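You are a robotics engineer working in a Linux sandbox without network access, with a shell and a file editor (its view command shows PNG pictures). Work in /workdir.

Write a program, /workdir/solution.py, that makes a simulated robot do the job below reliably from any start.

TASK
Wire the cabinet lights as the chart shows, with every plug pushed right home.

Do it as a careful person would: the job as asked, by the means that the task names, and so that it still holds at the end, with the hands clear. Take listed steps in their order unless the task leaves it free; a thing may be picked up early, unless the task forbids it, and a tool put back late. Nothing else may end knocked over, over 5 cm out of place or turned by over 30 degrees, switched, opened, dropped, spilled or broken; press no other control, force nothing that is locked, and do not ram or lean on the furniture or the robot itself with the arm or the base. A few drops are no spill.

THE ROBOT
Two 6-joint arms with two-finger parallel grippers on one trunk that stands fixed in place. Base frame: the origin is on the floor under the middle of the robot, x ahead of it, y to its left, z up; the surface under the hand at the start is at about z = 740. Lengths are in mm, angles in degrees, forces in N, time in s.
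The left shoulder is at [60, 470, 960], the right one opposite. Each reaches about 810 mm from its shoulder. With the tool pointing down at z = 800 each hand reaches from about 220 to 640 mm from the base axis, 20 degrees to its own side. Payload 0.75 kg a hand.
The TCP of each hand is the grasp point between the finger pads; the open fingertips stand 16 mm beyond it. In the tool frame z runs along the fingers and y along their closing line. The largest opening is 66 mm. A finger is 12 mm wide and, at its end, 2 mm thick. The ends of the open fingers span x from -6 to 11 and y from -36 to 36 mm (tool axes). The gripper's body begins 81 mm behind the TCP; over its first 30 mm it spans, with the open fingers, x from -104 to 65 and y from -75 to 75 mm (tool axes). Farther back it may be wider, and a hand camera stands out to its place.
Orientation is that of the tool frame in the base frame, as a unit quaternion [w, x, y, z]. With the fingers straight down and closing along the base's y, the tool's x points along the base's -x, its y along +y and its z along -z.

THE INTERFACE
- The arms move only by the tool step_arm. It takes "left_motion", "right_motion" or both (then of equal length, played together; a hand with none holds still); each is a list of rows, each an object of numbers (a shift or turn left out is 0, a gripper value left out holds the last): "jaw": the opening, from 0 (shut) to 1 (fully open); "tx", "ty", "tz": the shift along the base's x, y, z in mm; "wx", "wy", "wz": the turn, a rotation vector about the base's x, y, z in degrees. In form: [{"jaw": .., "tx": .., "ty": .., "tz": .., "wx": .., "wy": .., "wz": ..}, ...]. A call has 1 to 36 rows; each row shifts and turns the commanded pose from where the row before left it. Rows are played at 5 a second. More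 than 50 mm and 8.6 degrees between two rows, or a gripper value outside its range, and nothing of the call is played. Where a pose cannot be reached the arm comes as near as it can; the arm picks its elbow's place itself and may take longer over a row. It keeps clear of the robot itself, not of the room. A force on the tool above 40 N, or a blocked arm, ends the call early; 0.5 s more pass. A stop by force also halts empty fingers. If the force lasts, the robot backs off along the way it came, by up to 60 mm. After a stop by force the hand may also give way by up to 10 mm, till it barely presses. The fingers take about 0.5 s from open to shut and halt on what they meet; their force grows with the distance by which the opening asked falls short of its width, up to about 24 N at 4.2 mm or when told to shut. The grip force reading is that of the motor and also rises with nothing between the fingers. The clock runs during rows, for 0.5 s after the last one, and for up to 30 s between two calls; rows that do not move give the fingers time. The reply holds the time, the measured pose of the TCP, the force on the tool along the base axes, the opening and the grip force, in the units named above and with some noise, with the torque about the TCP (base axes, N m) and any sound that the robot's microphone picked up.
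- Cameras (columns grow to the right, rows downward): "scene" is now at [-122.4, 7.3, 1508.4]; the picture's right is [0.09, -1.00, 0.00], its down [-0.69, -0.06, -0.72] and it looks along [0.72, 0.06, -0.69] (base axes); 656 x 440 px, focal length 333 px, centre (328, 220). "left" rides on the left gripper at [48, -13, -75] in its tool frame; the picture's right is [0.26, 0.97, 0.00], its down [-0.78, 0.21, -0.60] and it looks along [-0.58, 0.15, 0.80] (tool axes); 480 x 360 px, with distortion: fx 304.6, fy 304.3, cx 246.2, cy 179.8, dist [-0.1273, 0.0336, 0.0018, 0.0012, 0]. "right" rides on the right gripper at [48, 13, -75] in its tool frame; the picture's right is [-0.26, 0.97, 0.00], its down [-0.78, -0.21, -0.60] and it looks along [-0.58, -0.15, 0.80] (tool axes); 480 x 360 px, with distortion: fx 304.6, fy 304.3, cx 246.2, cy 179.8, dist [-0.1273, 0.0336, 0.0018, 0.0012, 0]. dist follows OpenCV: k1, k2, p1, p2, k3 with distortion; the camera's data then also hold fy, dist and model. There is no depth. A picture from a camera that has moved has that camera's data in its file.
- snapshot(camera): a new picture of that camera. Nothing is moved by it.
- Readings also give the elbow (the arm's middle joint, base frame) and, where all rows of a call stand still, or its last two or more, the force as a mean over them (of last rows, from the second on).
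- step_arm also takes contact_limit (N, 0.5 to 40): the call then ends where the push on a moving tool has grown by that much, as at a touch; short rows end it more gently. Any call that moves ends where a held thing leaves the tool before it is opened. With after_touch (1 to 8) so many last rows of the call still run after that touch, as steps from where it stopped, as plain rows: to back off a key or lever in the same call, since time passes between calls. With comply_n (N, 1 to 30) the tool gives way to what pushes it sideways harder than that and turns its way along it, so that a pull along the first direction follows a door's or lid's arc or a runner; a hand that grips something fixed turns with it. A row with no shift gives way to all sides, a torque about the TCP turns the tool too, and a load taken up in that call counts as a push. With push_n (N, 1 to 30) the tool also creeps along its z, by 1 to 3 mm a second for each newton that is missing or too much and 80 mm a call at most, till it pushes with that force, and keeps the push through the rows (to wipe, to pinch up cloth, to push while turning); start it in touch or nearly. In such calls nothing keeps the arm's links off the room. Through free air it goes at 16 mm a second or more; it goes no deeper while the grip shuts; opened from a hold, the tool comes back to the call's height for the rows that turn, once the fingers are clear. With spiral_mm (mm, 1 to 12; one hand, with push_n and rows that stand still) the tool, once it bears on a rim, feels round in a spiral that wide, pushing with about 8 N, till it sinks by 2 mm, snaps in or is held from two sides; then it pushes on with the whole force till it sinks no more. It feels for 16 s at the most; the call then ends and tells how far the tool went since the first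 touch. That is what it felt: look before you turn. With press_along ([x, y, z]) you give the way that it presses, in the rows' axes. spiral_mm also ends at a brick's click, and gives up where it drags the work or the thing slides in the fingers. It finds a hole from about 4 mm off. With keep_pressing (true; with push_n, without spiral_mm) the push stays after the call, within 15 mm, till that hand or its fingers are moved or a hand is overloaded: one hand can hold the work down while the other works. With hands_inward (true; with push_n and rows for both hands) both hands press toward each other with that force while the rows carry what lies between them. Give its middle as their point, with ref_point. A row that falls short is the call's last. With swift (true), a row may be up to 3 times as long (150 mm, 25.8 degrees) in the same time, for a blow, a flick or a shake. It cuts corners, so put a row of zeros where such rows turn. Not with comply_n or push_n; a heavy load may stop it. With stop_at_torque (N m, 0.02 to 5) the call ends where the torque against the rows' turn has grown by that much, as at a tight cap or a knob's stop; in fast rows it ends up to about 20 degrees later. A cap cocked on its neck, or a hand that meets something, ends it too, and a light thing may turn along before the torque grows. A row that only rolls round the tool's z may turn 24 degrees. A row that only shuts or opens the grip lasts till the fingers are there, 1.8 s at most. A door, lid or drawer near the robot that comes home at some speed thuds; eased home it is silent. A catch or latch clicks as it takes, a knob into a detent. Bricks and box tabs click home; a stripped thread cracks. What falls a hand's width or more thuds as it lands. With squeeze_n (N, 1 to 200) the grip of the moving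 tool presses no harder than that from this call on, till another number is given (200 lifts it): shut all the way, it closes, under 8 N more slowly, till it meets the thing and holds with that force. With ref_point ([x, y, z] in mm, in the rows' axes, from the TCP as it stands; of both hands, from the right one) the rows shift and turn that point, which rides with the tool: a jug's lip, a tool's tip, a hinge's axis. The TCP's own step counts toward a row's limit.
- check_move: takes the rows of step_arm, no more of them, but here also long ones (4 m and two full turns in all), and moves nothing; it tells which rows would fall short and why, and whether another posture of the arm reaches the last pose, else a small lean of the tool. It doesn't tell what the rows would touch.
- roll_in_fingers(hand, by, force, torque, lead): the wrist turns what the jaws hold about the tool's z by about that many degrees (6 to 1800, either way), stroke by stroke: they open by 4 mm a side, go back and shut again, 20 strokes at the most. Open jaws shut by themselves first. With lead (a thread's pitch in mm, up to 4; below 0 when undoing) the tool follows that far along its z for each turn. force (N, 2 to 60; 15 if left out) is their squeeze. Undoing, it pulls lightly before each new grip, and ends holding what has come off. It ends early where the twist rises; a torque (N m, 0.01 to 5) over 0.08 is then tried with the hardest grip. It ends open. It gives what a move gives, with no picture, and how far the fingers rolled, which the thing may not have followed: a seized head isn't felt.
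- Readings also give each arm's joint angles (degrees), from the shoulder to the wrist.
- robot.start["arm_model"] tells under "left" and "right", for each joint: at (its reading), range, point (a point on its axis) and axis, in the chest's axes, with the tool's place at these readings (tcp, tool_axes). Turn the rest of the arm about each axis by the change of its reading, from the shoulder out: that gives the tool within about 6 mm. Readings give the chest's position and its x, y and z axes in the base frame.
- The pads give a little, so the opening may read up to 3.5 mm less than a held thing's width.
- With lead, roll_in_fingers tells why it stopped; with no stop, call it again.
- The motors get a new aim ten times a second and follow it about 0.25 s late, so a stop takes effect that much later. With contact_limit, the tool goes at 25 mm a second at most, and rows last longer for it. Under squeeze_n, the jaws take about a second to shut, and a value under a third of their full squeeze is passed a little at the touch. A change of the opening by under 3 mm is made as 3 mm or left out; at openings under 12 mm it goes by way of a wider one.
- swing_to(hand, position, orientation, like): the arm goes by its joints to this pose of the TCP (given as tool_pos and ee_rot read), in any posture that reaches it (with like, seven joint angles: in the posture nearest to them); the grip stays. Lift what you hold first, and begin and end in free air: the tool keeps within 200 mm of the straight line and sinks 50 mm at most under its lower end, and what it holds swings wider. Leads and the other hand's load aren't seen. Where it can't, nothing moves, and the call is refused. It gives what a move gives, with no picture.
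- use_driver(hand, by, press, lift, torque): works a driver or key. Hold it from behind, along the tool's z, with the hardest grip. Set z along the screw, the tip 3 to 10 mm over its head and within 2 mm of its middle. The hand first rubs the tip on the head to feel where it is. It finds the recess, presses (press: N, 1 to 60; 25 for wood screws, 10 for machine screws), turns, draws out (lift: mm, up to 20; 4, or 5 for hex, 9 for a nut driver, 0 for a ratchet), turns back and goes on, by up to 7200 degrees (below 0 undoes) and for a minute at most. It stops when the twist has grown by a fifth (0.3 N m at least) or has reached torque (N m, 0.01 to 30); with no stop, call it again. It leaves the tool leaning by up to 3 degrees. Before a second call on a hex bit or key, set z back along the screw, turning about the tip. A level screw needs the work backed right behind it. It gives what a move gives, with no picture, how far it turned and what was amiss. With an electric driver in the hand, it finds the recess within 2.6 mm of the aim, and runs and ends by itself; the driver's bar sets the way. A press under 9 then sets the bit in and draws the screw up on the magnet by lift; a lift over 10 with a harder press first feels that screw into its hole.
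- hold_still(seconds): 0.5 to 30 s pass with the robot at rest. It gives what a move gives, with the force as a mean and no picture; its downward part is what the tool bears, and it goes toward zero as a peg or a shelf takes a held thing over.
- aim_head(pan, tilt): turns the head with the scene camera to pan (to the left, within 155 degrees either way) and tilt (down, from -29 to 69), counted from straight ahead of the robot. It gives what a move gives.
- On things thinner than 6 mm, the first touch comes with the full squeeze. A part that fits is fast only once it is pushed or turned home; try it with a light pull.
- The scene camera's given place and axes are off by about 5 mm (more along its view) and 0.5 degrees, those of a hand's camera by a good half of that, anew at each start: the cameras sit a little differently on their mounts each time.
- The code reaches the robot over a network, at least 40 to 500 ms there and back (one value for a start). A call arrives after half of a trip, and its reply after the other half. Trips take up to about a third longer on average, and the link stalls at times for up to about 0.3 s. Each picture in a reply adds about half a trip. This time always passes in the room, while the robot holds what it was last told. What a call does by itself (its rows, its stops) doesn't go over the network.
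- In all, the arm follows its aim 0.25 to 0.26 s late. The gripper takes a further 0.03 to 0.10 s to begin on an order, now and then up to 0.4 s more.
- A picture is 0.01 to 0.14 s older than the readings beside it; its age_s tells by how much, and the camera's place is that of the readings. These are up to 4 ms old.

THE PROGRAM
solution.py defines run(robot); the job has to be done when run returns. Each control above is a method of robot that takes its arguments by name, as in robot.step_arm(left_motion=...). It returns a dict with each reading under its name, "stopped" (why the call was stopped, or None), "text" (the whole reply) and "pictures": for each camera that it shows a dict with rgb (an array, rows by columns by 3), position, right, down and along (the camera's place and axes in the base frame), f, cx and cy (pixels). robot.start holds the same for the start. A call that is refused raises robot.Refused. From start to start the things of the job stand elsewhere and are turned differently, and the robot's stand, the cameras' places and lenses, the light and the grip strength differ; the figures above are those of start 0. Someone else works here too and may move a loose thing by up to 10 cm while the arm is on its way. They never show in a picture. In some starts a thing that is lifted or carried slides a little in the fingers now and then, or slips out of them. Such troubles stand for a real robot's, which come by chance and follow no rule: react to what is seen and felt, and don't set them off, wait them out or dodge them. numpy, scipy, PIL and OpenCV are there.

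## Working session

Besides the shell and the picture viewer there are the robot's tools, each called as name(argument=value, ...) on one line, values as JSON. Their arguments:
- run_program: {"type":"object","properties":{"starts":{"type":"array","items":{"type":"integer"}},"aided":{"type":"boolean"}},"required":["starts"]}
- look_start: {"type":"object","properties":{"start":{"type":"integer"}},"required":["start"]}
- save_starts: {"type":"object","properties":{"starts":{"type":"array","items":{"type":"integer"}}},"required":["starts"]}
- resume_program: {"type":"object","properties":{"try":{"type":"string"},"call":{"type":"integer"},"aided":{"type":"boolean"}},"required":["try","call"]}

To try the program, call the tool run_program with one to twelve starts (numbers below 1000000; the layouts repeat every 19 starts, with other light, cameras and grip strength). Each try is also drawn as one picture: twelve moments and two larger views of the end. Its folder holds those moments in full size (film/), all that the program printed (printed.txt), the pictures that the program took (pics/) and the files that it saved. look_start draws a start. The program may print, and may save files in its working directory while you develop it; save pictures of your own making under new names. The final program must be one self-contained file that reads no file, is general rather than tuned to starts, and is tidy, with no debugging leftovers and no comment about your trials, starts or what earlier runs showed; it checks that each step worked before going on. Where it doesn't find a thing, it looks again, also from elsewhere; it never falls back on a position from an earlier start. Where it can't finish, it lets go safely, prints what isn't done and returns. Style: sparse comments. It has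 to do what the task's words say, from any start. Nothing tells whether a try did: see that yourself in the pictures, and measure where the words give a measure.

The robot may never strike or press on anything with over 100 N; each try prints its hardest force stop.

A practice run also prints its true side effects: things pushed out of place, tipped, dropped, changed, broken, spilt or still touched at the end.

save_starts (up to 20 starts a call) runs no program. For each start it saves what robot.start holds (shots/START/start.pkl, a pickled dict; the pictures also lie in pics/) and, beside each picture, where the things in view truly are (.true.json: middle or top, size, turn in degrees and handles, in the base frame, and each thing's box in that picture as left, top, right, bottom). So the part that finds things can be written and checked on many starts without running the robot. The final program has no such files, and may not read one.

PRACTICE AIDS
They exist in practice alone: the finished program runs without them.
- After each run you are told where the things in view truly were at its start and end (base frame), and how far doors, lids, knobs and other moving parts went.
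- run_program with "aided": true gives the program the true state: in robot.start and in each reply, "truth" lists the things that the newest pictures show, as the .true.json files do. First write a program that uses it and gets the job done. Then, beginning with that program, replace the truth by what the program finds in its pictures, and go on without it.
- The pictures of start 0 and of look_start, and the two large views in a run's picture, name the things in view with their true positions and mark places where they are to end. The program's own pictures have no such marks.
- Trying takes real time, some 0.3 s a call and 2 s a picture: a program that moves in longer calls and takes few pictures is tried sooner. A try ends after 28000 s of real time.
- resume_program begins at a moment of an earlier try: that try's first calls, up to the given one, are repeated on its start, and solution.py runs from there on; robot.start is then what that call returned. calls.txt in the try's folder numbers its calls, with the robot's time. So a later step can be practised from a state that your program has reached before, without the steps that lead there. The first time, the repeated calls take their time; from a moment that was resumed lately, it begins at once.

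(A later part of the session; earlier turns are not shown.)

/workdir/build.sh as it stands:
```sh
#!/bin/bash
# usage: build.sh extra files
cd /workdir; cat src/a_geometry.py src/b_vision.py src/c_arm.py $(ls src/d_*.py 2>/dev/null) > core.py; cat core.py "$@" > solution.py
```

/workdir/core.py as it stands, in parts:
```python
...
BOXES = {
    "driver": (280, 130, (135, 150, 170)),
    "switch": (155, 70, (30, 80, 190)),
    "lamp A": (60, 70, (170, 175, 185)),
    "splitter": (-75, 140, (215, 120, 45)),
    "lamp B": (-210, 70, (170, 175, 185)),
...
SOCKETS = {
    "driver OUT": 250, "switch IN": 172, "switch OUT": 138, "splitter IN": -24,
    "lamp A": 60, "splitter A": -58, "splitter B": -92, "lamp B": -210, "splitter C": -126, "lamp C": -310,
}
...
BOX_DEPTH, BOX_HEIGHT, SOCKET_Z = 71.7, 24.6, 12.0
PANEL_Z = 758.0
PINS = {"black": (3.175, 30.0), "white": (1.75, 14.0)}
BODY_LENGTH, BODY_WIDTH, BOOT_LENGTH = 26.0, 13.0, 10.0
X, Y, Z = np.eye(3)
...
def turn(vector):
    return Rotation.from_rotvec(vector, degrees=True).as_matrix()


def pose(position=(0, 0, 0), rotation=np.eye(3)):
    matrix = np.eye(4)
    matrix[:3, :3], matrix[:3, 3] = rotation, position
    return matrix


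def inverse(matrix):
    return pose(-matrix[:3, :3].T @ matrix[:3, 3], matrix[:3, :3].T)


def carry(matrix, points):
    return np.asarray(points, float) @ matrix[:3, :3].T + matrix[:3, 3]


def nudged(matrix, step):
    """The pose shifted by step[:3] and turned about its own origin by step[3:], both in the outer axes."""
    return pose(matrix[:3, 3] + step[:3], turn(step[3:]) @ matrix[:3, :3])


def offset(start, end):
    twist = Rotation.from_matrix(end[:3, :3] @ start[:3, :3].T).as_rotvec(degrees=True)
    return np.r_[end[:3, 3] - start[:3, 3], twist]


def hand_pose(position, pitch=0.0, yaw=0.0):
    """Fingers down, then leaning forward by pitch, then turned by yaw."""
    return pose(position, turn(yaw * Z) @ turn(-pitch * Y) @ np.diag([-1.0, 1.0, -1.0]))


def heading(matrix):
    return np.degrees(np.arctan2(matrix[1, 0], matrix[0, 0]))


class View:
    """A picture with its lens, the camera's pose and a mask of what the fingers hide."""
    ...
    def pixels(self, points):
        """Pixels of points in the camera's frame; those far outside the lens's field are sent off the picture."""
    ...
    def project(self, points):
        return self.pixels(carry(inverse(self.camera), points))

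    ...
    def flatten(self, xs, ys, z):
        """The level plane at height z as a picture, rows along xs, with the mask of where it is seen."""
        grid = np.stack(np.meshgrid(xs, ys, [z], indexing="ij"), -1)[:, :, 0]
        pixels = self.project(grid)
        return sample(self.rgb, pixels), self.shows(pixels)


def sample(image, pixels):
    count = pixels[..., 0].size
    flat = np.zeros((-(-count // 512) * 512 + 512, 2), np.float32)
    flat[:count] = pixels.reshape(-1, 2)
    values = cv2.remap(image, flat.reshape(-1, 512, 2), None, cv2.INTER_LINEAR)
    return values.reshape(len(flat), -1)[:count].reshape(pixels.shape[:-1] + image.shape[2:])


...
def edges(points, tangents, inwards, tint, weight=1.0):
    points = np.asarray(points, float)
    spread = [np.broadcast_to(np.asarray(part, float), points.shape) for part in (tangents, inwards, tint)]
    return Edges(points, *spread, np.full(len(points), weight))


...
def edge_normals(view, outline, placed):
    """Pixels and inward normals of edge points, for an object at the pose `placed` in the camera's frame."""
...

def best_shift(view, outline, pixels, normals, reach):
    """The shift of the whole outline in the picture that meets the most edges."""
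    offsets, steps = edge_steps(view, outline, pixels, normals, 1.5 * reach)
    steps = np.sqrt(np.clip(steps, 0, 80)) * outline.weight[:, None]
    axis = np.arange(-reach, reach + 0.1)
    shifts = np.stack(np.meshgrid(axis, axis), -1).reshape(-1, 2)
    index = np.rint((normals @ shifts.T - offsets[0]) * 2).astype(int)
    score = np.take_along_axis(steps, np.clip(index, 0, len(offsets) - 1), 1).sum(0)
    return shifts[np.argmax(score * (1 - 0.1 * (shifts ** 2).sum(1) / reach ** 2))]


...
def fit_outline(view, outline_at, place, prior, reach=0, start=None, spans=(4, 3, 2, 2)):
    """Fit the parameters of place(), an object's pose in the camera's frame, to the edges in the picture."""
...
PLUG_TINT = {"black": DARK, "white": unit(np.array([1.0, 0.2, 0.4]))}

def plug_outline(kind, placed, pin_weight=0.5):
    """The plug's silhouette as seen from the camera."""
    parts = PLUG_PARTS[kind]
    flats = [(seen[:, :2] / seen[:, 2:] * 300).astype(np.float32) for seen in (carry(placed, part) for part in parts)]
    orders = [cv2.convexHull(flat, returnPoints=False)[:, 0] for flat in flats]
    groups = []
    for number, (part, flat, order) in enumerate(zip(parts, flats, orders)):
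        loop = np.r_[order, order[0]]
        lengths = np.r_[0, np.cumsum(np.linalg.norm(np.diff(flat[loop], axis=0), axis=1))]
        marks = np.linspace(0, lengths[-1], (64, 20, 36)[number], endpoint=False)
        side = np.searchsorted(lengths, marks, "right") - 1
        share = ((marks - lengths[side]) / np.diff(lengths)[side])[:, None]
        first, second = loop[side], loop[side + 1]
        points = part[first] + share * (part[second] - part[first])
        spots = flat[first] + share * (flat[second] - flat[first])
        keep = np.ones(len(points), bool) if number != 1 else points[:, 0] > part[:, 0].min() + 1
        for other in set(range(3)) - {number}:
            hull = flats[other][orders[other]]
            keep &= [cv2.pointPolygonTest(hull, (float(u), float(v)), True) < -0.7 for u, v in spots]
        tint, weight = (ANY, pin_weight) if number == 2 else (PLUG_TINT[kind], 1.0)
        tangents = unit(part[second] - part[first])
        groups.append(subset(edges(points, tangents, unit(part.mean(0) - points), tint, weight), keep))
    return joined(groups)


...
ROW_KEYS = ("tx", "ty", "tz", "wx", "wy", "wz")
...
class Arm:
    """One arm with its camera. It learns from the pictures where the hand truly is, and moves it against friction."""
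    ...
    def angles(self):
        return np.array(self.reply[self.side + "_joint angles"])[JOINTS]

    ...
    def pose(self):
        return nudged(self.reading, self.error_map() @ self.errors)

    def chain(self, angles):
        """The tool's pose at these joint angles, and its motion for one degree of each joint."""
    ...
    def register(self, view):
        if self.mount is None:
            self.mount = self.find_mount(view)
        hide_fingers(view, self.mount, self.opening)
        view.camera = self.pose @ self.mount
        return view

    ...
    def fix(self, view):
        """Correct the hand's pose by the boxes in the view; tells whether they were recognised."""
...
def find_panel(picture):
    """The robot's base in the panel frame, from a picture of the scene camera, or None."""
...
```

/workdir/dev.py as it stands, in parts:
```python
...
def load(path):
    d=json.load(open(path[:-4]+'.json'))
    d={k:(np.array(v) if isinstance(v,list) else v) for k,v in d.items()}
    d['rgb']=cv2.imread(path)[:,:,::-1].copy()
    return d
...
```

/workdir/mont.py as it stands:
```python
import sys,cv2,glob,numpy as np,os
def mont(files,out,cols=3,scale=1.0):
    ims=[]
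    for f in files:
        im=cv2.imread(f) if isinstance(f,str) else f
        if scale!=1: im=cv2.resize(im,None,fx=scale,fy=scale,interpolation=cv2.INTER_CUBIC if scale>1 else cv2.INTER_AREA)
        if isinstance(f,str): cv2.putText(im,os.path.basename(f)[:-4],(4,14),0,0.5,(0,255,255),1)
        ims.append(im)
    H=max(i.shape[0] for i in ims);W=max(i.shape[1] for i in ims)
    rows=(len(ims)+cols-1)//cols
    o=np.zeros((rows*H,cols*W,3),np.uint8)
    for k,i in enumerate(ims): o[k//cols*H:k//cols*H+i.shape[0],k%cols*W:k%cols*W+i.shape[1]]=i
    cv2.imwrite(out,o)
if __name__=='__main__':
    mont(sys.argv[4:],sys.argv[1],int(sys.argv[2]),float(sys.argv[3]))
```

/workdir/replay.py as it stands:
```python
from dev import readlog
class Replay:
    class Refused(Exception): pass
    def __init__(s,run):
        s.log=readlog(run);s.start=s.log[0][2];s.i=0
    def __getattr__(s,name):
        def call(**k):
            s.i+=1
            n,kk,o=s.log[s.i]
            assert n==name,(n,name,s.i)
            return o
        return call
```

resume_program(try="004_start0", call=45, aided=true)

```text
start 0: the program ran to its end; ended at 107 s after 23 calls; force stops 1, the hardest at 40 N; side effects: cl panel is still touched; cl black0 a is still touched; picture: runs/006_start0/film.png
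truly, at the start (base frame, mm): black lead middle [463.0, 350.0, 761.0]; black plug middle [562.0, 390.0, 764.0], turned -90.0 degrees; black plug middle [562.0, 310.0, 764.0], turned -90.0 degrees; black lead middle [463.0, 205.0, 761.0]; black plug middle [562.0, 245.0, 764.0], turned -90.0 degrees; black plug middle [562.0, 165.0, 764.0], turned -90.0 degrees; white lead middle [463.0, 60.0, 761.0]; white plug middle [554.0, 100.0, 764.0], turned -90.0 degrees; white plug middle [554.0, 20.0, 764.0], turned -90.0 degrees; white lead middle [463.0, -85.0, 761.0]; white plug middle [554.0, -45.0, 764.0], turned -90.0 degrees; white plug middle [554.0, -125.0, 764.0], turned -90.0 degrees; white lead middle [463.0, -230.0, 761.0]; white plug middle [554.0, -190.0, 764.0], turned -90.0 degrees; white plug middle [554.0, -270.0, 764.0], turned -90.0 degrees; light panel middle [403.0, 60.0, 762.0], turned -90.0 degrees
truly, at the end (base frame, mm): black lead middle [448.0, 359.0, 777.0]; black plug middle [400.0, 323.0, 771.0], turned -95.0 degrees; black plug middle [578.0, 277.0, 764.0], turned 50.0 degrees; black lead middle [514.0, 197.0, 761.0]; black plug middle [617.0, 229.0, 764.0], turned -94.0 degrees; black plug middle [609.0, 149.0, 764.0], turned -96.0 degrees; white lead middle [501.0, 53.0, 761.0]; white plug middle [596.0, 85.0, 764.0], turned -94.0 degrees; white plug middle [589.0, 5.0, 764.0], turned -96.0 degrees; white lead middle [488.0, -92.0, 761.0]; white plug middle [583.0, -60.0, 764.0], turned -94.0 degrees; white plug middle [576.0, -139.0, 764.0], turned -95.0 degrees; white lead middle [476.0, -236.0, 761.0]; white plug middle [570.0, -204.0, 764.0], turned -95.0 degrees; white plug middle [563.0, -284.0, 764.0], turned -95.0 degrees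; light panel middle [443.0, 58.0, 762.0], turned -95.0 degrees
[-4.8  -2.1  -7.3  -0.82  0.33  0.09]
hold 76.8 [279.9, 103.2, 776.3] [0.013, 0.002, 0.956, 0.292] [-6.44, -14.7, 21.38] [-0.19, 0.37, 0.27] []
    [([319.0, 320.0, 772.0], -90.0, 88), ([403.0, 60.0, 762.0], -90.0, 0)]
10 80.8 [314.7, 318.3, 783.7] [0.099, 0.018, 0.995, -0.007] [-14.82, 2.88, 4.68] [-0.18, -0.21, -0.03] []
    [([325.0, 320.0, 771.0], -90.0, 89), ([403.0, 60.0, 762.0], -90.0, 0)]
15 84.8 [317.0, 318.6, 782.7] [0.092, 0.02, 0.996, -0.004] [-20.57, 2.63, 5.98] [-0.18, -0.11, -0.05] []
    [([327.0, 321.0, 771.0], -91.0, 90), ([403.0, 60.0, 762.0], -90.0, 0)]
20 88.8 [328.2, 318.9, 782.7] [0.086, 0.019, 0.996, -0.003] [-24.2, 2.74, 6.01] [-0.18, -0.05, -0.01] ['heard: snap']
    [([337.0, 320.0, 771.0], -90.0, 90), ([403.0, 60.0, 762.0], -90.0, 0)]
25 92.8 [329.0, 318.5, 782.5] [0.078, 0.019, 0.997, 0.0] [-32.34, 2.42, 5.84] [-0.23, -0.06, -0.01] []
    [([338.0, 320.0, 771.0], -90.0, 90), ([403.0, 60.0, 762.0], -90.0, 0)]
30 94.5 [329.3, 318.0, 782.4] [0.073, 0.02, 0.997, 0.001] [-35.88, 2.81, 7.46] [-0.05, -0.18, 0.0] ['stops so far: 1, the hardest at 40 N', 'stopped in row 4 (left hand): the force on the tool passed its limit at 40 N (the readings are from after the stop); the commanded pose is now the measured one']
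    [([338.0, 320.0, 771.0], -90.0, 90), ([403.0, 60.0, 762.0], -90.0, 0)]
hold 94.5 [281.7, 105.6, 776.8] [0.016, 0.003, 0.955, 0.295] [-5.92, -15.75, 28.9] [-0.17, 0.14, 0.09] ['stops so far: 1, the hardest at 40 N', 'stopped in row 4 (left hand): the force on the tool passed its limit at 40 N (the readings are from after the stop); the commanded pose is now the measured one']
sp 106.6 [393.7, 322.0, 782.6] [0.053, 0.06, 0.997, -0.003] [-19.61, 2.49, 3.15] [-0.16, -0.28, -0.1] ['the left tool went since the first touch: [63.2, 2.9, 0.1]', 'stops so far: 1, the hardest at 40 N']
    [([443.0, 58.0, 762.0], -95.0, 0)]
```

```bash
cd /workdir; cat > k5.py <<'E'
from core import *
from replay import Replay
np.set_printoptions(precision=2,suppress=True,linewidth=200,formatter={'float':lambda v:f'{v:6.2f}'})
R=Replay('004_start0');L=R.log
a=Arm(R,'left',np.eye(4));e=np.zeros(6)
for i,(n,k,o) in enumerate(L[1:],1):
    if n!='step_arm' or 'left_motion' not in k: continue
    step=sum(np.array([row.get(q,0.) for q in ROW_KEYS]) for row in k['left_motion'])
    before=a.reading;J0=a.jacobian;a.reply=o
    J=(a.jacobian+J0)/2;moved=offset(before,a.reading)
    if np.linalg.norm(moved[:3])>15: e[:]=0;print('--');continue
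    mv=np.linalg.solve(J,moved);e+=np.linalg.solve(J,step)-mv
    if not(44<i<56 or 100<i): print(f'{i:3d} mv',mv,'e',e)
E
python3 k5.py
```

```text
--
--
--
  6 mv [ -0.67   0.08  -0.25   1.17  -0.07  -1.01] e [ -0.28   0.05  -0.72  -0.07   0.04   0.21]
  7 mv [  0.57   0.02   0.36  -0.76  -0.07   0.63] e [  0.06   0.09  -0.29  -0.18   0.50   0.39]
  8 mv [ -0.52   0.02  -0.35   0.14   0.08   0.30] e [ -0.28   0.10  -1.02   0.36   0.53  -0.33]
  9 mv [  0.38   0.04  -0.08   0.77   0.08  -1.19] e [  0.20   0.07  -0.94  -0.24   0.51   0.11]
--
 12 mv [  0.72  -0.02   0.28  -0.14   0.32   0.94] e [  0.16  -1.69   0.67   0.88   0.27  -0.83]
 13 mv [ -0.84  -0.04  -0.30   0.96  -0.09  -1.43] e [ -0.05  -1.72   0.12   0.44  -0.17  -0.58]
 14 mv [  0.75  -0.02   0.41  -0.93  -0.19   0.98] e [  0.19  -1.77   0.67   0.48  -0.08  -0.66]
 15 mv [ -0.58  -0.08  -0.33   0.79   0.11  -0.47] e [ -0.19  -1.71   0.05   0.54   0.28  -0.87]
 17 mv [  0.21   0.94  -0.01  -0.10  -1.38  -1.31] e [  0.25   0.28  -0.02   0.19   0.24  -0.43]
 18 mv [ -0.25   0.09  -0.21   0.17   0.80   0.20] e [ -0.24   0.55   0.18  -0.17   0.14   0.21]
 19 mv [  0.21   0.04   0.04  -0.74  -0.24   0.88] e [  0.26   0.79   0.89   0.38  -0.50  -0.36]
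 20 mv [ -0.19   0.01   0.01   0.75  -0.10  -0.29] e [ -0.16   1.02   1.02   0.60  -0.65  -0.96]
 21 mv [  0.12  -0.02   0.09  -0.30  -0.15  -0.46] e [  0.31   1.27   1.04   0.32  -0.63  -0.80]
 22 mv [  0.20  -0.09   0.18  -0.48  -0.40   0.10] e [  0.10   1.37   0.86   0.79  -0.22  -0.89]
--
--
--
--
 31 mv [ -1.36   0.67  -1.22   2.73   0.47  -3.75] e [ -0.46  -0.29  -0.84   1.27   1.00  -1.40]
 32 mv [  0.64  -0.25  -0.61   0.28   1.47  -0.35] e [ -0.44  -1.92  -0.31   1.57   0.13  -1.89]
 33 mv [ -0.96  -0.14   0.77   0.87  -1.01  -1.21] e [ -0.67  -1.80   0.21   0.99  -0.15  -1.17]
 34 mv [  0.85  -0.07  -0.09  -2.04   0.08   2.04] e [ -0.54  -0.09  -0.71   2.06   0.30  -2.20]
 35 mv [ -1.20   0.24  -0.35   3.21   0.19  -3.28] e [ -0.39  -0.15  -0.50   0.71   0.24  -0.51]
 37 mv [  1.50  -0.31   0.56  -3.15  -0.04   3.86] e [ -0.51  -1.53  -0.16   1.60  -0.01  -1.77]
 38 mv [ -1.00   0.36  -0.61   1.21  -0.13  -1.43] e [ -0.82  -0.10  -0.70   2.27   0.11  -2.37]
 39 mv [  0.09  -0.13   0.29   1.79   0.01  -1.80] e [ -0.04  -1.73  -0.02   0.73   0.54  -0.88]
 40 mv [  0.20  -0.08  -0.46  -1.52   0.19   1.23] e [ -0.07  -1.68  -0.40   0.23   0.45  -0.24]
 41 mv [  0.59   0.07   0.48  -0.46   0.24   1.26] e [ -0.67  -0.07   0.26   0.67  -0.19  -1.21]
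 42 mv [ -1.65   0.65  -0.94   0.36  -0.49  -1.62] e [ -0.93  -0.25  -0.48   1.94  -0.19  -2.35]
 43 mv [ -0.49   0.15  -0.49   2.85   0.48  -3.64] e [ -0.68  -0.22  -0.62   0.26   0.34  -0.42]
--
--
--
--
--
 64 mv [  0.75   0.37   0.02  -0.23  -0.09   0.28] e [  0.24  -0.32   0.74   0.12  -0.05  -0.19]
 65 mv [ -0.56  -0.00   0.38   0.11  -0.17  -0.11] e [ -0.15  -2.28   0.52   0.53   0.03  -0.56]
 66 mv [  0.39  -0.16  -0.77   0.36   0.24  -0.26] e [  0.25  -2.44   0.12   0.25   0.20  -0.37]
 67 mv [ -0.60  -0.15   1.01  -0.27  -0.67   0.04] e [  0.06  -2.46   0.26  -0.16   0.34   0.08]
 69 mv [  0.85  -0.08   0.13  -0.46  -0.34   0.46] e [  0.19  -0.01  -1.30   0.22   0.47  -0.01]
 70 mv [ -0.84   0.57  -1.48   0.88   0.43  -0.09] e [ -0.03   0.27  -0.57   0.11   0.54  -0.28]
 71 mv [  0.65   0.19   0.85  -0.60  -0.31  -0.09] e [  0.28   0.40  -0.03  -0.16   0.20  -0.24]
 72 mv [ -0.40   0.38  -0.75  -0.04  -0.06   0.41] e [ -0.20   0.13  -0.20   0.38   0.26  -0.25]
 73 mv [  0.13  -0.57   1.21  -0.06   0.01  -0.27] e [  0.39  -1.17  -0.09   0.61   0.64  -0.60]
 74 mv [  0.07  -0.05  -0.01   0.51   0.58  -0.39] e [  0.32  -1.11  -0.08   0.10   0.06  -0.21]
--
--
--
--
 82 mv [ -0.08   0.30   0.08   0.57  -0.46  -0.47] e [ -0.03  -0.21   0.10   0.09  -0.06  -0.15]
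 83 mv [ -0.31  -0.02  -0.05   0.05  -0.24  -0.45] e [  0.25  -2.00   0.25  -0.67   0.11   0.75]
 84 mv [  0.50   0.01   0.04  -0.53   0.05   1.03] e [  0.64  -2.21   0.35  -0.52   0.65   0.64]
 85 mv [ -0.42  -0.28   0.19   0.52   0.28  -0.51] e [  0.24  -2.14   0.27  -0.47   0.50   0.43]
 87 mv [  0.77   0.03   0.18  -3.84  -0.84   3.15] e [  0.55  -2.15   0.44  -0.62  -0.16   0.80]
 88 mv [ -0.52  -0.14   0.37  -0.00  -0.71   0.37] e [  0.19  -2.15   0.16   0.13   0.28   0.44]
 89 mv [  0.17   0.08  -0.42   0.92   0.73  -1.00] e [  0.84  -0.50  -0.37  -0.41   0.41   0.76]
 90 mv [  0.36  -0.01   0.38  -1.26  -0.25   1.52] e [  0.54  -0.44   0.15  -0.14  -0.02   0.19]
 91 mv [ -0.63   0.02  -0.40   1.32  -0.14  -1.68] e [  0.28  -0.40  -0.45  -0.30   0.10   0.64]
 93 mv [  0.24  -0.03  -0.20   0.32   0.49   0.39] e [  0.75  -0.26  -0.30  -0.26   0.27   0.81]
 94 mv [ -0.30   0.08   0.14   0.40  -0.29  -0.57] e [  0.40  -0.19   0.31  -0.58   0.01   0.89]
 95 mv [  0.36   0.06   0.12  -0.75   0.25   0.94] e [  0.75  -0.18   0.21  -0.56   0.31   0.66]
 96 mv [ -0.31   0.03  -0.29   0.47  -0.36  -0.78] e [  0.27  -0.19  -0.34  -0.17   0.17   0.57]
 97 mv [  0.18  -0.02   0.20   0.06   0.63   0.21] e [  0.82  -1.78   0.31  -0.68   0.19   0.93]
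 98 mv [ -0.58   0.21  -0.51  -0.07  -0.72  -0.49] e [  0.20  -0.06  -0.59  -0.10   0.34   0.32]
 99 mv [ -0.53   0.55  -0.86   0.87   1.11  -1.21] e [  0.14  -0.21  -0.40  -0.66   0.33   0.60]
--
--
```

```bash
cd /workdir; nproc; free -g | head -2; cat > k6.py <<'E'
from core import *
import pickle
np.set_printoptions(precision=0,suppress=True,linewidth=200)
class R: start=pickle.load(open('shots/0/start.pkl','rb'))
def ik(a,goal):
    q=a.angles.copy()
    for _ in range(200):
        T,J=a.chain(q);e=offset(T,goal)*[1,1,1,3,3,3];J=J*np.array([1,1,1,3,3,3])[:,None]
        d=np.linalg.solve(J.T@J+0.05*np.eye(6),J.T@e);q+=d*min(1,5/abs(d).max())
    return q,np.linalg.norm(e)
for px,py in((353,-40),(353,10),(353,60),(403,110),(453,160),(453,10)):
    B=pose((63-px,-py-10,-758))
    for side,s in(('left','driver OUT'),('left','switch IN'),('right','lamp C'),('right','lamp B')):
        a=Arm(R,side,B);a.errors[:]=0
        print(px,py,s,*[f'{p}: {ik(a,hand_pose((-55,SOCKETS[s],22),p))[0]}' for p in(0,12,22)])
E
python3 k6.py
```

```text
2
               total        used        free      shared  buff/cache   available
Mem:               3           0           3           0           0           3
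353 -40 driver OUT 0: [ 55.  16. 131.   0.  33.  55.] 12: [ 62.  15. 135. -24.  26.  83.] 22: [ 68.  15. 138. -50.  27. 114.]
353 -40 switch IN 0: [ 62.  24. 115.   0.  40.  62.] 12: [ 68.  23. 120. -20.  35.  84.] 22: [ 73.  23. 122. -39.  34. 106.]
353 -40 lamp C 0: [ 37.   6. 149.   0.  25.  36.] 12: [ 44.   4. 155. -34.  15.  77.] 22: [ 52.   5. 160. -84.  17. 134.]
353 -40 lamp B 0: [ 53.  14. 134.   0.  31.  53.] 12: [ 60.  13. 139. -26.  24.  83.] 22: [ 66.  13. 142. -54.  25. 116.]
353 10 driver OUT 0: [ 49.  12. 139.   0.  29.  49.] 12: [ 56.  10. 144. -28.  21.  82.] 22: [ 63.  11. 148. -61.  22. 120.]
353 10 switch IN 0: [ 58.  19. 125.   0.  36.  58.] 12: [ 64.  18. 130. -22.  29.  84.] 22: [ 70.  18. 133. -46.  29. 111.]
353 10 lamp C 0: [ 46.  10. 142.   0.  28.  46.] 12: [ 53.   8. 148. -30.  20.  81.] 22: [ 61.   9. 151. -66.  21. 124.]
353 10 lamp B 0: [ 58.  19. 125.   0.  36.  58.] 12: [ 64.  18. 130. -22.  29.  84.] 22: [ 70.  18. 132. -46.  30. 110.]
353 60 driver OUT 0: [ 41.   8. 146.   0.  26.  40.] 12: [ 48.   5. 152. -33.  17.  79.] 22: [ 56.   6. 157. -76.  19. 130.]
353 60 switch IN 0: [ 52.  14. 134.   0.  31.  52.] 12: [ 60.  13. 139. -26.  24.  83.] 22: [ 66.  13. 143. -55.  25. 116.]
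353 60 lamp C 0: [ 53.  14. 134.   0.  31.  53.] 12: [ 60.  13. 139. -26.  24.  83.] 22: [ 66.  13. 142. -54.  25. 116.]
353 60 lamp B 0: [ 62.  25. 115.   0.  40.  62.] 12: [ 68.  23. 119. -20.  35.  84.] 22: [ 73.  23. 122. -39.  35. 106.]
403 110 driver OUT 0: [ 24.  10. 143.   0.  27.  24.] 12: [ 29.   6. 151. -25.  14.  52.] 22: [ 34.   6. 156. -96.  12. 128.]
403 110 switch IN 0: [ 38.  14. 134.   0.  31.  38.] 12: [ 44.  12. 141. -25.  20.  67.] 22: [ 50.  12. 146. -65.  18. 111.]
403 110 lamp C 0: [ 51.  23. 118.   0.  39.  51.] 12: [ 57.  21. 124. -20.  30.  74.] 22: [ 62.  20. 128. -44.  28. 101.]
403 110 lamp B 0: [59. 34. 98.  0. 49. 59.] 12: [ 64.  31. 103. -16.  42.  76.] 22: [ 68.  31. 106. -33.  39.  94.]
453 160 driver OUT 0: [ 10.  13. 136.   0.  31.  10.] 12: [ 12.  10. 145. -10.  14.  22.] 22: [  14.    9.  151. -106.    5.  119.]
453 160 switch IN 0: [ 25.  16. 131.   0.  33.  25.] 12: [ 29.  13. 139. -18.  19.  45.] 22: [ 33.  12. 145. -70.  12. 100.]
453 160 lamp C 0: [ 50.  32. 101.   0.  47.  50.] 12: [ 55.  29. 107. -16.  38.  67.] 22: [ 59.  28. 112. -36.  33.  88.]
453 160 lamp B 0: [57. 44. 76.  0. 59. 57.] 12: [ 61.  41.  83. -14.  50.  70.] 22: [ 65.  40.  88. -28.  46.  84.]
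453 10 driver OUT 0: [ 36.  21. 123.   0.  37.  36.] 12: [ 41.  17. 130. -19.  25.  57.] 22: [ 45.  17. 135. -53.  19.  94.]
453 10 switch IN 0: [ 45.  27. 111.   0.  43.  45.] 12: [ 50.  24. 117. -17.  32.  64.] 22: [ 54.  23. 122. -41.  27.  90.]
453 10 lamp C 0: [ 33.  19. 125.   0.  36.  33.] 12: [ 38.  16. 133. -19.  23.  55.] 22: [ 42.  15. 138. -57.  17.  95.]
453 10 lamp B 0: [ 45.  27. 110.   0.  43.  45.] 12: [ 50.  24. 117. -17.  32.  64.] 22: [ 54.  23. 122. -41.  28.  90.]
```

```bash
cd /workdir; cat t1.py; cat > z4.py <<'E'
from core import *
import pickle
from mont import mont
ims=[]
for s in (0,1,2,3,4,5,6,7,9,10,11,12):
    class R: start=pickle.load(open(f'shots/{s}/start.pkl','rb'))
    B=find_panel(R.start['pictures']['scene'])
    a=Arm(R,'right',B);v=a.register(View(R.start['pictures']['right']));ok=a.fix(v)
    ims.append(R.start['pictures']['right']['rgb'][:,:,::-1].copy())
mont(ims,'v/m.png',4)
E
python3 z4.py
```

```text
from core import *
import core,pickle,json,time
np.set_printoptions(precision=1,suppress=True,linewidth=200)
class R: pass
for i in range(19):
    s=pickle.load(open(f'shots/{i}/start.pkl','rb'));r=R();r.start=s
    t=json.load(open(f'shots/{i}/pics/000_scene.true.json'))['things'];b=[x for x in t if x['name']=='black plug'][0]['centre']
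    org=np.array([b[0]-159,b[1]-330,758]);t0=time.time()
    v=View(s['pictures']['scene']);v.camera=pose((-380,0,-758))@v.camera;lk=match_row(v,300,[0])[1]
    B=find_panel(s['pictures']['scene']);out=[i,'%.2f'%lk,inverse(B)[:3,3]-org,round(heading(B),1),round(time.time()-t0,1)]
    for h in('left','right'):
        a=Arm(r,h,B);v=View(s['pictures'][h]);g=inverse(read_pose(s,h))@v.camera
        try: v=a.register(v)
        except Trouble as e: out+=[e];continue
        ok=a.fix(v);out+=[h[0],(a.mount-g)[:3,3],ok,offset(a.reading,a.pose)]
    print(*out)
```

View /workdir/v/m.png

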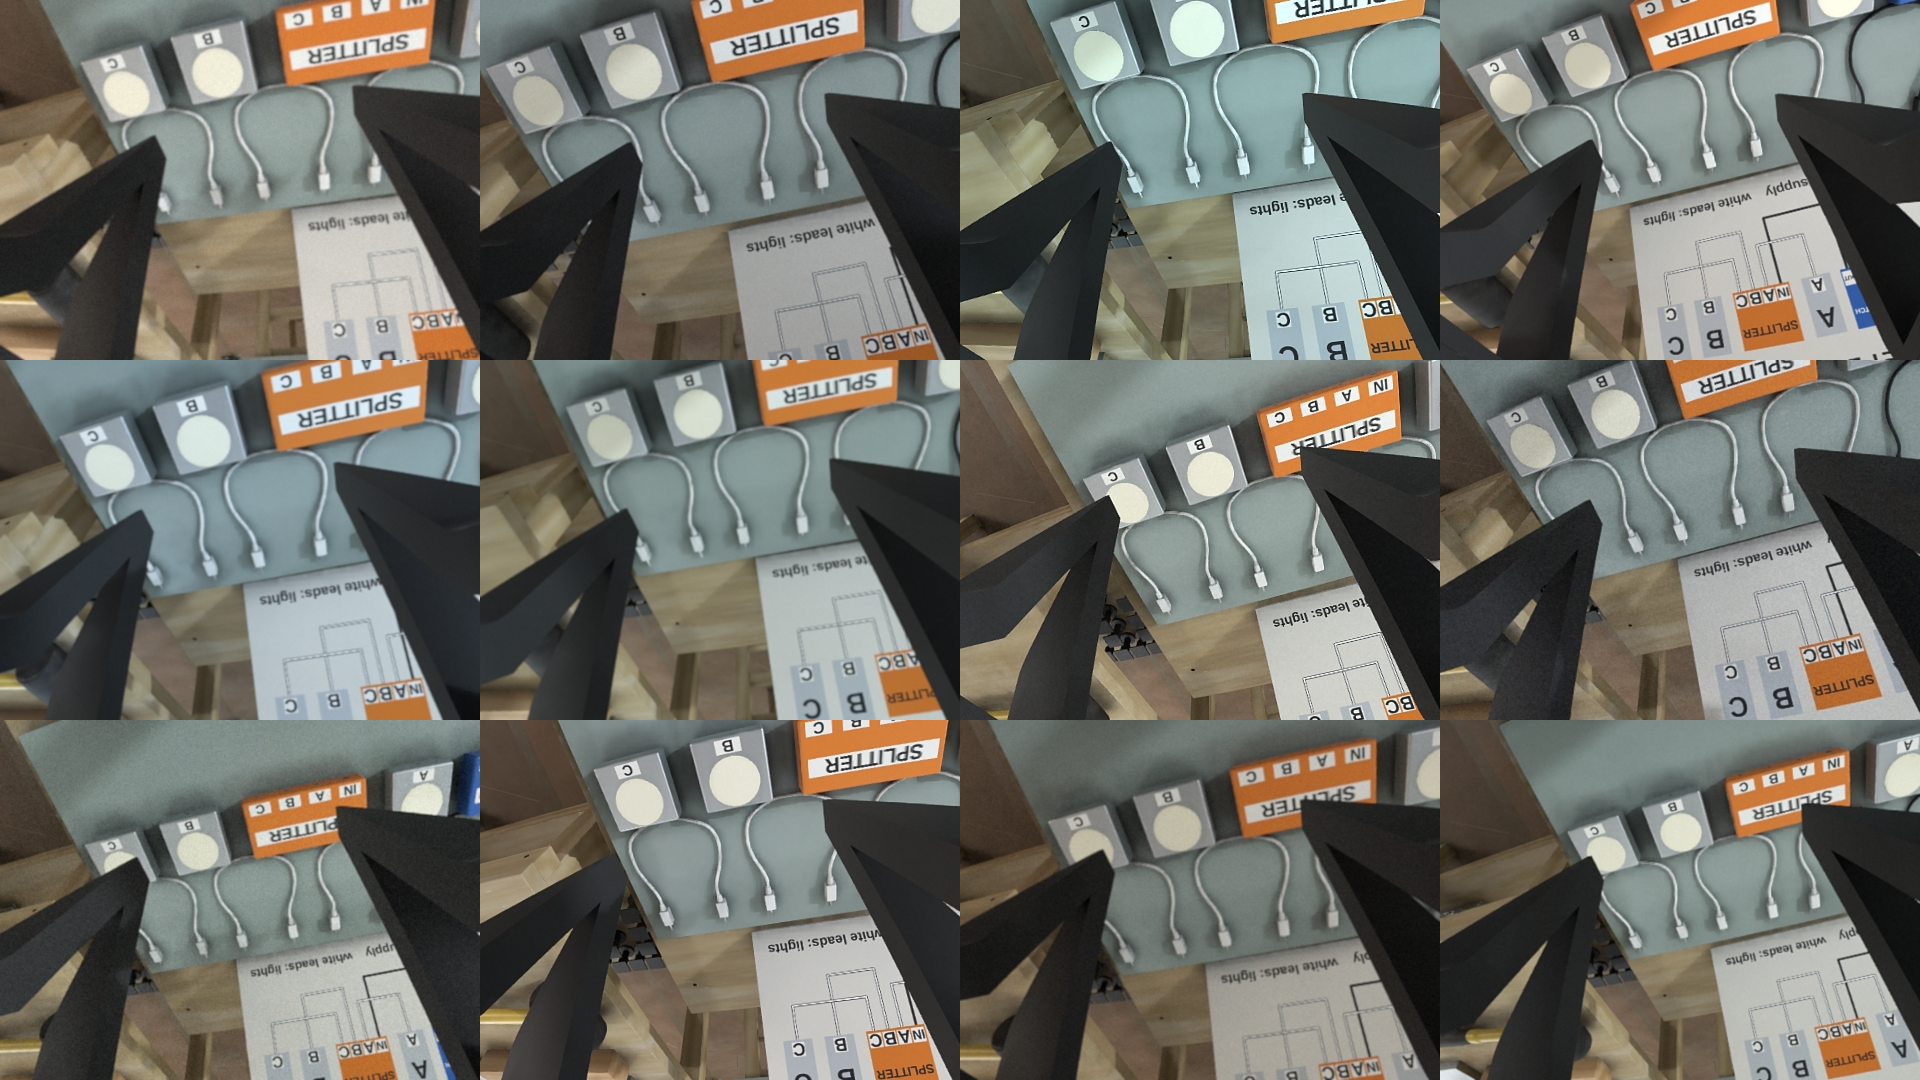

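```bash
cd /workdir; cat > src/d_find.py <<'E'
Plug = namedtuple("Plug", "kind pose share cable")


def ground(x, y):
    """The height of what a plug would lie on."""
    on_panel = (x > PANEL_X[0]) & (x < PANEL_X[1]) & (y > PANEL_Y[0]) & (y < PANEL_Y[1])
    height = np.where(on_panel, 0.0, TABLE_Z)
    for middle, width, _ in BOXES.values():
        height = np.where((x > 0) & (x < BOX_DEPTH) & (abs(y - middle) < width / 2), BOX_HEIGHT, height)
    return height


class Chart:
    """A level of the view as a map in mm, on which leads of one colour stand out bright."""

    def __init__(self, view, kind, z):
        self.xs, self.ys = np.arange(-220.0, 285), np.arange(-430.0, 430)
        image, self.seen = view.flatten(self.xs, self.ys, z)
        shade = (np.log(image + 12) @ PLUG_TINT[kind]).astype(np.float32)
        self.shade = cv2.GaussianBlur(np.where(self.seen, shade, np.float32(-99)).clip(shade[self.seen].min()), (0, 0), 0.8)

    def at(self, points):
        return sample(self.shade, (points - [self.xs[0], self.ys[0]])[..., ::-1])

    def blobs(self):
        """Spots that are wider than a cable and no wider than a plug."""
        def opened(size):
            return cv2.morphologyEx(self.shade, cv2.MORPH_OPEN, cv2.getStructuringElement(cv2.MORPH_ELLIPSE, (size, size)))

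        height = cv2.GaussianBlur(opened(9) - opened(29), (0, 0), 4) * self.seen
        rows, columns = np.nonzero((height == cv2.dilate(height, np.ones((17, 17)))) & (height > 0.06))
        order = np.argsort(-height[rows, columns])
        return np.column_stack([self.xs[rows], self.ys[columns]])[order]

    def ridge(self, points, angles):
        along = np.stack([np.cos(angles), np.sin(angles)], -1)
        across = along[..., ::-1] * [-1, 1]
        middle, left, right = (sum(self.at(points + side * across + step * along) for step in (-2, 0, 2)) / 3
                               for side in (0, 5, -5))
        return np.clip(np.minimum(middle - left, middle - right) / 0.25, -0.3, 1)

    def follow(self, plug):
        """The likeliest course of the plug's cable, in steps of 4 mm, up to where it is lost."""
        points = carry(plug, [(-BODY_LENGTH / 2 - BOOT_LENGTH + 2, side, 0) for side in range(-3, 4)])[:, :2]
        angles, scores = np.full(len(points), np.radians(heading(plug) + 180)), np.zeros(len(points))
        paths, bends = points[:, None], np.linspace(-0.3, 0.3, 7)
        best, best_score = paths[0, :0], 0.0
        for _ in range(int(CABLE_LENGTH / 4) + 5):
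            angles = (angles[:, None] + bends).ravel()
            parents = np.repeat(np.arange(len(points)), len(bends))
            points = points[parents] + 4 * np.column_stack([np.cos(angles), np.sin(angles)])
            scores = (scores[:, None] - 3 * bends ** 2).ravel() + self.ridge(points, angles) - 0.25
            order = np.argsort(-scores)
            cells = np.rint(np.c_[points / 1.5, angles / 0.15])[order]
            keep = order[np.sort(np.unique(cells, axis=0, return_index=True)[1])[:150]]
            paths = np.concatenate([paths[parents[keep]], points[keep, None]], 1)
            points, angles, scores = points[keep], angles[keep], scores[keep]
            if scores[0] > best_score:
                best, best_score = paths[0], scores[0]
            if scores[0] < best_score - 4:
                break
        return best


def fit_lying(view, kind, guess, reach, rise=0.3):
    def place(step):
        return inverse(view.camera) @ nudged(guess, np.array([*step[:3], 0, 0, step[3]]))

    fit = fit_outline(view, lambda placed: plug_outline(kind, placed), place, np.diag([8, 8, rise, 10]) ** 2, reach)
    return view.camera @ place(fit.values), fit.share


def likely_turns(view, kind, position):
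    """The plug's pose and that of its reverse which meet the most edges around this position."""
    trials = []
    for yaw in range(0, 360, 15):
        placed = inverse(view.camera) @ pose(position, turn(yaw * Z))
        outline = plug_outline(kind, placed)
        trials.append(best_shift(view, outline, *edge_normals(view, outline, placed), 6)[1] / outline.weight.sum())
    best = int(np.argmax(trials))
    return [pose(position, turn((15 * best + flip) * Z)) for flip in (0, 180)]


def find_plugs(view, kind):
    """The plugs of this colour in the view, each with the course of its cable."""
    found = []
    for level, most in ((0.0, 12), (BOX_HEIGHT, 10), (TABLE_Z, 4)):
        spots = Chart(view, kind, level + 9).blobs()
        cables = Chart(view, kind, level + 4)
        for x, y in spots[ground(*spots.T) == level][:most]:
            for guess in likely_turns(view, kind, (x, y, level + BODY_WIDTH / 2)):
                plug, share = fit_lying(view, kind, guess, 6)
                if share > 0.4:
                    found.append(Plug(kind, plug, share, cables.follow(plug)))
    plugs = []
    for plug in sorted(found, key=lambda plug: -plug.share - 0.03 * min(len(plug.cable), 10)):
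        if len(plug.cable) >= 6 and all(distance(plug.pose, other.pose) > 20 for other in plugs):
            plugs.append(plug)
    return plugs


def distance(first, second):
    return np.linalg.norm(first[:2, 3] - second[:2, 3])


def joins(plug, other):
    """Whether the plug's cable runs into the other plug's boot."""
    boot = carry(other.pose, (-BODY_LENGTH / 2 - BOOT_LENGTH - 8, 0, 0))[:2]
    return len(plug.cable) > 45 and np.linalg.norm(plug.cable[45:] - boot, axis=1).min() < 7


E
python3 - <<'E'
p='/workdir/src/a_geometry.py';s=open(p).read()
s=s.replace("PANEL_Z = 758.0\n","PANEL_X, PANEL_Y, PANEL_Z, TABLE_Z = (-135, 260), (-372, 352), 758.0, -18.0\n").replace("BODY_LENGTH, BODY_WIDTH, BOOT_LENGTH = 26.0, 13.0, 10.0","BODY_LENGTH, BODY_WIDTH, BOOT_LENGTH, CABLE_LENGTH = 26.0, 13.0, 10.0, 300.0")
open(p,'w').write(s)
p='/workdir/src/b_vision.py';s=open(p).read()
s=s.replace('''that meets the most edges."""''','''that meets the most edges, and how well it does."""''').replace("    return shifts[np.argmax(score * (1 - 0.1 * (shifts ** 2).sum(1) / reach ** 2))]","    score *= 1 - 0.1 * (shifts ** 2).sum(1) / reach ** 2\n    return shifts[score.argmax()], score.max()").replace("best_shift(view, outline, pixels, normals, reach)\n        seen","best_shift(view, outline, pixels, normals, reach)[0]\n        seen")
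open(p,'w').write(s)
p='/workdir/src/d_find.py';s=open(p).read()
s=s.replace("class Chart:","class Level:").replace("Chart(view","Level(view")
open(p,'w').write(s)
E
./build.sh
cat > draw.py <<'E'
import cv2,numpy as np
def draw_plugs(g,view,plugs,s=1):
    im=cv2.resize(view.rgb[:,:,::-1].astype(np.uint8),None,fx=s,fy=s)
    for p in plugs:
        T=g['inverse'](view.camera)@p.pose
        for u in view.pixels(g['carry'](T,g['plug_outline'](p.kind,T).point))[::2]: cv2.circle(im,tuple(((u*s+.5*(s-1))*16).astype(int)),10,(0,0,255),-1,cv2.LINE_AA,4)
        if len(p.cable):
            for u in view.project(np.c_[p.cable,np.full(len(p.cable),p.pose[2,3]-2.5)]): cv2.circle(im,tuple((u*s*16).astype(int)),12,(0,255,0),-1,cv2.LINE_AA,4)
        u=view.project(p.pose[:3,3])*s;cv2.putText(im,f'{p.share:.2f}',(int(u[0])+8,int(u[1])),0,0.4,(0,255,255),1)
    return im
E
cat > z4.py <<'E'
from core import *
import core,pickle,time
from mont import mont
from draw import draw_plugs
np.set_printoptions(precision=1,suppress=True,linewidth=200)
ims=[]
for s,h in [(s,'right') for s in (0,1,2,6,7,11)]+[(s,'left') for s in (0,2,4,9,11,17)]:
    class R: start=pickle.load(open(f'shots/{s}/start.pkl','rb'))
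    B=find_panel(R.start['pictures']['scene'])
    a=Arm(R,h,B);v=a.register(View(R.start['pictures'][h]));ok=a.fix(v);t=time.time()
    P=find_plugs(v,'white')+find_plugs(v,'black')
    print(s,h,ok,round(time.time()-t,1),[(p.kind[0],p.pose[:2,3].round(),round(heading(p.pose)),len(p.cable)) for p in P],[(i,j) for i,p in enumerate(P) for j,q in enumerate(P) if i!=j and joins(p,q)])
    ims.append(draw_plugs(vars(core),v,P))
mont(ims,'v/m.png',4)
E
python3 z4.py | sed 's/array//g'
```

```text
0 right True 4.4 [('w', ([ 207., -194.]), 0, 81), ('w', ([ 207., -258.]), -2, 36), ('w', ([ 207., -115.]), 0, 81), ('w', ([  98., -355.]), -2, 35), ('w', ([ 94., -52.]), -56, 81), ('w', ([  8., -75.]), -94, 47), ('w', ([ 44., -86.]), 108, 55), ('w', ([  45., -134.]), 94, 49), ('w', ([ 44., -25.]), 90, 77), ('b', ([33., 12.]), 180, 20), ('b', ([  -1., -127.]), 85, 81), ('b', ([  85., -322.]), -98, 75), ('b', ([193., -62.]), 4, 81)] [(0, 2), (2, 0), (4, 0), (8, 0)]
1 right True 4.3 [('w', ([ 211., -115.]), 0, 81), ('w', ([ 211., -195.]), -2, 81), ('w', ([211., -50.]), 1, 64), ('w', ([ 43., -83.]), -91, 39), ('w', ([ 47., -61.]), 89, 68), ('w', ([   8., -328.]), -90, 38), ('w', ([  46., -132.]), 85, 64), ('w', ([112., -59.]), 168, 29), ('b', ([  17., -370.]), 177, 25), ('b', ([ 160., -433.]), -64, 81), ('b', ([79., 88.]), 115, 72), ('b', ([ 265., -120.]), 96, 14), ('b', ([  84., -200.]), 92, 81), ('b', ([  84., -343.]), 94, 18), ('b', ([200., -38.]), -164, 47)] [(0, 1), (1, 0), (4, 1), (10, 7), (12, 8)]
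2 right True 4.6 [('w', ([ 211., -340.]), -1, 81), ('w', ([ 211., -260.]), -2, 74), ('w', ([ 211., -195.]), -1, 63), ('w', ([ 138., -368.]), 4, 74), ('w', ([  10., -311.]), 87, 10), ('w', ([  71., -342.]), 179, 11), ('b', ([ 199., -126.]), 168, 34), ('b', ([  -2., -317.]), 89, 81), ('b', ([  78., -197.]), -60, 12), ('b', ([ 202., -272.]), 165, 53), ('b', ([ 84., -51.]), -91, 36), ('b', ([70.,  5.]), 80, 29), ('b', ([  32., -168.]), 172, 81), ('b', ([  84., -343.]), -90, 81), ('b', ([  44., -273.]), 176, 81), ('b', ([ 215., -358.]), -9, 81), ('b', ([  93., -388.]), -179, 48), ('b', ([  40., -350.]), 178, 81)] [(0, 1), (3, 1), (7, 14), (13, 7), (14, 0), (15, 7), (15, 14), (17, 4)]
6 right True 5.4 [('w', ([ 210., -339.]), -2, 30), ('w', ([ 209., -259.]), -2, 53), ('w', ([ 209., -195.]), -1, 77), ('w', ([ 210., -115.]), 1, 13), ('w', ([ 44., -26.]), 91, 79), ('w', ([ 282., -428.]), -39, 53), ('w', ([  44., -135.]), 88, 16), ('w', ([ 59., -43.]), 90, 76), ('w', ([   8., -325.]), -95, 64), ('w', ([  9., -49.]), 98, 68), ('w', ([  60., -311.]), -89, 48), ('w', ([   8., -115.]), -87, 59), ('w', ([13., -1.]), -76, 34), ('w', ([-133., -387.]), 180, 47), ('w', ([86., 12.]), 71, 81), ('b', ([25., 13.]), 178, 23), ('b', ([  62., -123.]), -91, 39), ('b', ([ 149., -386.]), -179, 27), ('b', ([ 116., -362.]), -2, 81), ('b', ([  16., -350.]), 180, 67), ('b', ([ -0., -18.]), -85, 36), ('b', ([  86., -213.]), -80, 81), ('b', ([ 57., -45.]), -91, 19), ('b', ([  -1., -293.]), -84, 81), ('b', ([ 253., -179.]), -100, 23)] [(2, 4), (4, 2), (7, 2), (8, 1), (9, 22), (14, 2), (14, 21), (19, 1), (23, 2), (23, 21)]
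7 right True 5.7 [('w', ([ 211., -195.]), -1, 81), ('w', ([ 211., -259.]), -2, 37), ('w', ([ 210., -115.]), -1, 81), ('w', ([ 43., -83.]), -91, 46), ('w', ([211., -50.]), 1, 72), ('w', ([ 135., -370.]), 4, 73), ('w', ([  10., -206.]), -89, 81), ('w', ([79., 80.]), 134, 22), ('w', ([  44., -133.]), 72, 13), ('w', ([158., -51.]), -157, 14), ('w', ([ 138., -390.]), 117, 7), ('b', ([201., -38.]), -165, 64), ('b', ([ -49., -377.]), 180, 81), ('b', ([  -2., -217.]), 91, 81), ('b', ([161., -46.]), 22, 60), ('b', ([  83., -343.]), -91, 81), ('b', ([  83., -198.]), 90, 81), ('b', ([ 290., -230.]), -7, 81), ('b', ([84., 81.]), 131, 75), ('b', ([   7., -170.]), 169, 81)] [(0, 2), (2, 0), (5, 1), (13, 6), (13, 19), (15, 1), (17, 6), (17, 19)]
11 right True 5.2 [('w', ([ 209., -259.]), -2, 44), ('w', ([ 208., -338.]), -1, 10), ('w', ([ 208., -195.]), -1, 76), ('w', ([ 208., -115.]), 0, 81), ('w', ([  60., -105.]), 91, 81), ('w', ([61., 53.]), 60, 81), ('w', ([  8., -70.]), -95, 46), ('w', ([   9., -132.]), -97, 59), ('w', ([  54., -280.]), 1, 9), ('w', ([ 277., -398.]), -43, 29), ('w', ([ 182., -345.]), -176, 8), ('b', ([-3., 46.]), 91, 81), ('b', ([220., -35.]), 179, 60), ('b', ([ 235., -387.]), -177, 10), ('b', ([ 281., -411.]), -49, 81), ('b', ([20., 12.]), 177, 81), ('b', ([ 187., -350.]), 172, 81)] [(2, 4), (3, 2), (5, 4), (14, 8)]
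0 left True 5.0 [('w', ([ 43., 143.]), 90, 30), ('w', ([ 10., 239.]), 89, 37), ('w', ([66., 19.]), -110, 46), ('w', ([ 46., 229.]), -90, 24), ('w', ([ 46., 321.]), 106, 48), ('w', ([159., 335.]), -19, 60), ('b', ([210., 318.]), 1, 81), ('b', ([68., 12.]), -98, 81), ('b', ([ -2., 258.]), -88, 81), ('b', ([262., 164.]), -3, 80), ('b', ([193., 237.]), 13, 81), ('b', ([195., 172.]), -164, 81), ('b', ([84., 41.]), -93, 81), ('b', ([ 45., 298.]), -86, 81), ('b', ([280., 228.]), -80, 81), ('b', ([ 74., 415.]), 150, 50), ('b', ([ 41., 415.]), -174, 60), ('b', ([89., 92.]), 179, 10)] [(5, 3), (6, 10), (7, 9), (10, 6), (11, 6), (12, 9), (13, 1), (14, 5)]
2 left True 4.8 [('w', ([64., 68.]), -91, 69), ('w', ([ 48., 227.]), 88, 81), ('w', ([ 46., 316.]), 75, 81), ('b', ([213., 240.]), 2, 72), ('b', ([ -9., 357.]), 89, 32), ('b', ([ 46., 296.]), 90, 75), ('b', ([258., 170.]), 0, 81), ('b', ([ 81., 301.]), -89, 31), ('b', ([194.,  92.]), -166, 81), ('b', ([ 81., 245.]), -85, 36), ('b', ([81., 35.]), -88, 81), ('b', ([ 81., 167.]), -89, 20), ('b', ([281., 207.]), -93, 81), ('b', ([152., 229.]), -169, 76), ('b', ([194., 171.]), -161, 49)] [(0, 2), (2, 0), (5, 9), (8, 3), (8, 13), (10, 6), (12, 9)]
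4 left True 4.8 [('w', ([ 45., 230.]), 81, 24), ('w', ([ 46., 321.]), -73, 29), ('w', ([ 13., 219.]), 180, 33), ('w', ([156., 337.]), -17, 47), ('w', ([ 30., 431.]), 163, 13), ('b', ([211., 319.]), 1, 81), ('b', ([161., 231.]), -168, 56), ('b', ([265., 169.]), -86, 81), ('b', ([196., 172.]), -164, 34), ('b', ([ 30., 211.]), 180, 79), ('b', ([194., 237.]), -165, 47), ('b', ([ 45., 298.]), -86, 81), ('b', ([ 33., 413.]), -170, 11), ('b', ([ 84., 243.]), 93, 23), ('b', ([ 84., 313.]), -94, 44), ('b', ([ 75., 415.]), -27, 11)] [(5, 6), (9, 5), (11, 9)]
9 left True 4.1 [('w', ([ 44., 238.]), 92, 49), ('w', ([ 46., 322.]), -74, 26), ('w', ([ 14., 332.]), 179, 32), ('b', ([208., 318.]), 0, 81), ('b', ([151., 230.]), -170, 51), ('b', ([190., 237.]), -165, 42), ('b', ([193., 172.]), -163, 25), ('b', ([84., 40.]), -92, 81), ('b', ([ 83., 311.]), -93, 81), ('b', ([153., 177.]), 161, 34), ('b', ([ 51., 209.]), -172, 73), ('b', ([ 84., 236.]), -92, 61)] [(3, 4), (7, 9), (8, 3), (10, 3)]
11 left True 6.3 [('w', ([183., 329.]), -177, 11), ('w', ([208.,  31.]), 0, 81), ('w', ([83.,  5.]), 79, 38), ('w', ([ 45., 226.]), 92, 21), ('w', ([  44., -125.]), -91, 73), ('w', ([ 20., 439.]), 143, 74), ('w', ([ 44., 322.]), -89, 33), ('w', ([ 60., -89.]), -93, 63), ('w', ([ 45., -18.]), -92, 31), ('w', ([ 59., 249.]), -92, 53), ('w', ([-0.,  7.]), -74, 28), ('w', ([ 44., 176.]), -82, 37), ('w', ([ 44., 142.]), 86, 74), ('b', ([207., 237.]), 1, 81), ('b', ([207., 173.]), 1, 81), ('b', ([208., 317.]), 1, 9), ('b', ([187.,  92.]), -165, 81), ('b', ([207.,  16.]), -176, 81), ('b', ([258., 167.]), -8, 81), ('b', ([  63., -133.]), -115, 81), ('b', ([ 62., 321.]), 93, 61), ('b', ([ 62., -37.]), -86, 81), ('b', ([ 39., 415.]), -170, 81)] [(1, 4), (4, 10), (9, 22), (16, 13), (17, 13), (19, 12), (21, 14),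 (22, 13)]
17 left True 6.6 [('w', ([  9., 173.]), -91, 18), ('w', ([  9., 137.]), 91, 63), ('w', ([111., 342.]), 9, 41), ('w', ([ 45., 227.]), 93, 68), ('w', ([ 60., -87.]), -94, 40), ('w', ([ 44., 319.]), 82, 22), ('w', ([ 45., 171.]), -83, 39), ('w', ([ 44., -18.]), 75, 18), ('w', ([ 44., 147.]), -85, 81), ('w', ([ 69., 104.]), -67, 77), ('w', ([ 60., 254.]), -98, 18), ('w', ([ 138., -106.]), 163, 9), ('b', ([208.,  95.]), 0, 81), ('b', ([208., 174.]), 1, 81), ('b', ([208., 317.]), 1, 81), ('b', ([208., 238.]), 0, 81), ('b', ([-1., 60.]), -88, 81), ('b', ([79., 40.]), -121, 57), ('b', ([191., 364.]), 177, 9), ('b', ([ 40., 416.]), -171, 10), ('b', ([ 66., -93.]), -113, 81), ('b', ([120., 324.]), -5, 81), ('b', ([ 17., 212.]), 178, 81), ('b', ([ 45., 298.]), 99, 81), ('b', ([ 44., 274.]), 86, 81)] [(1, 7), (3, 8), (3, 9), (9, 8), (12, 13), (13, 12), (14, 15), (15, 14), (15, 21), (16, 12), (21, 15), (22, 14), (23, 12), (24, 12)]
```

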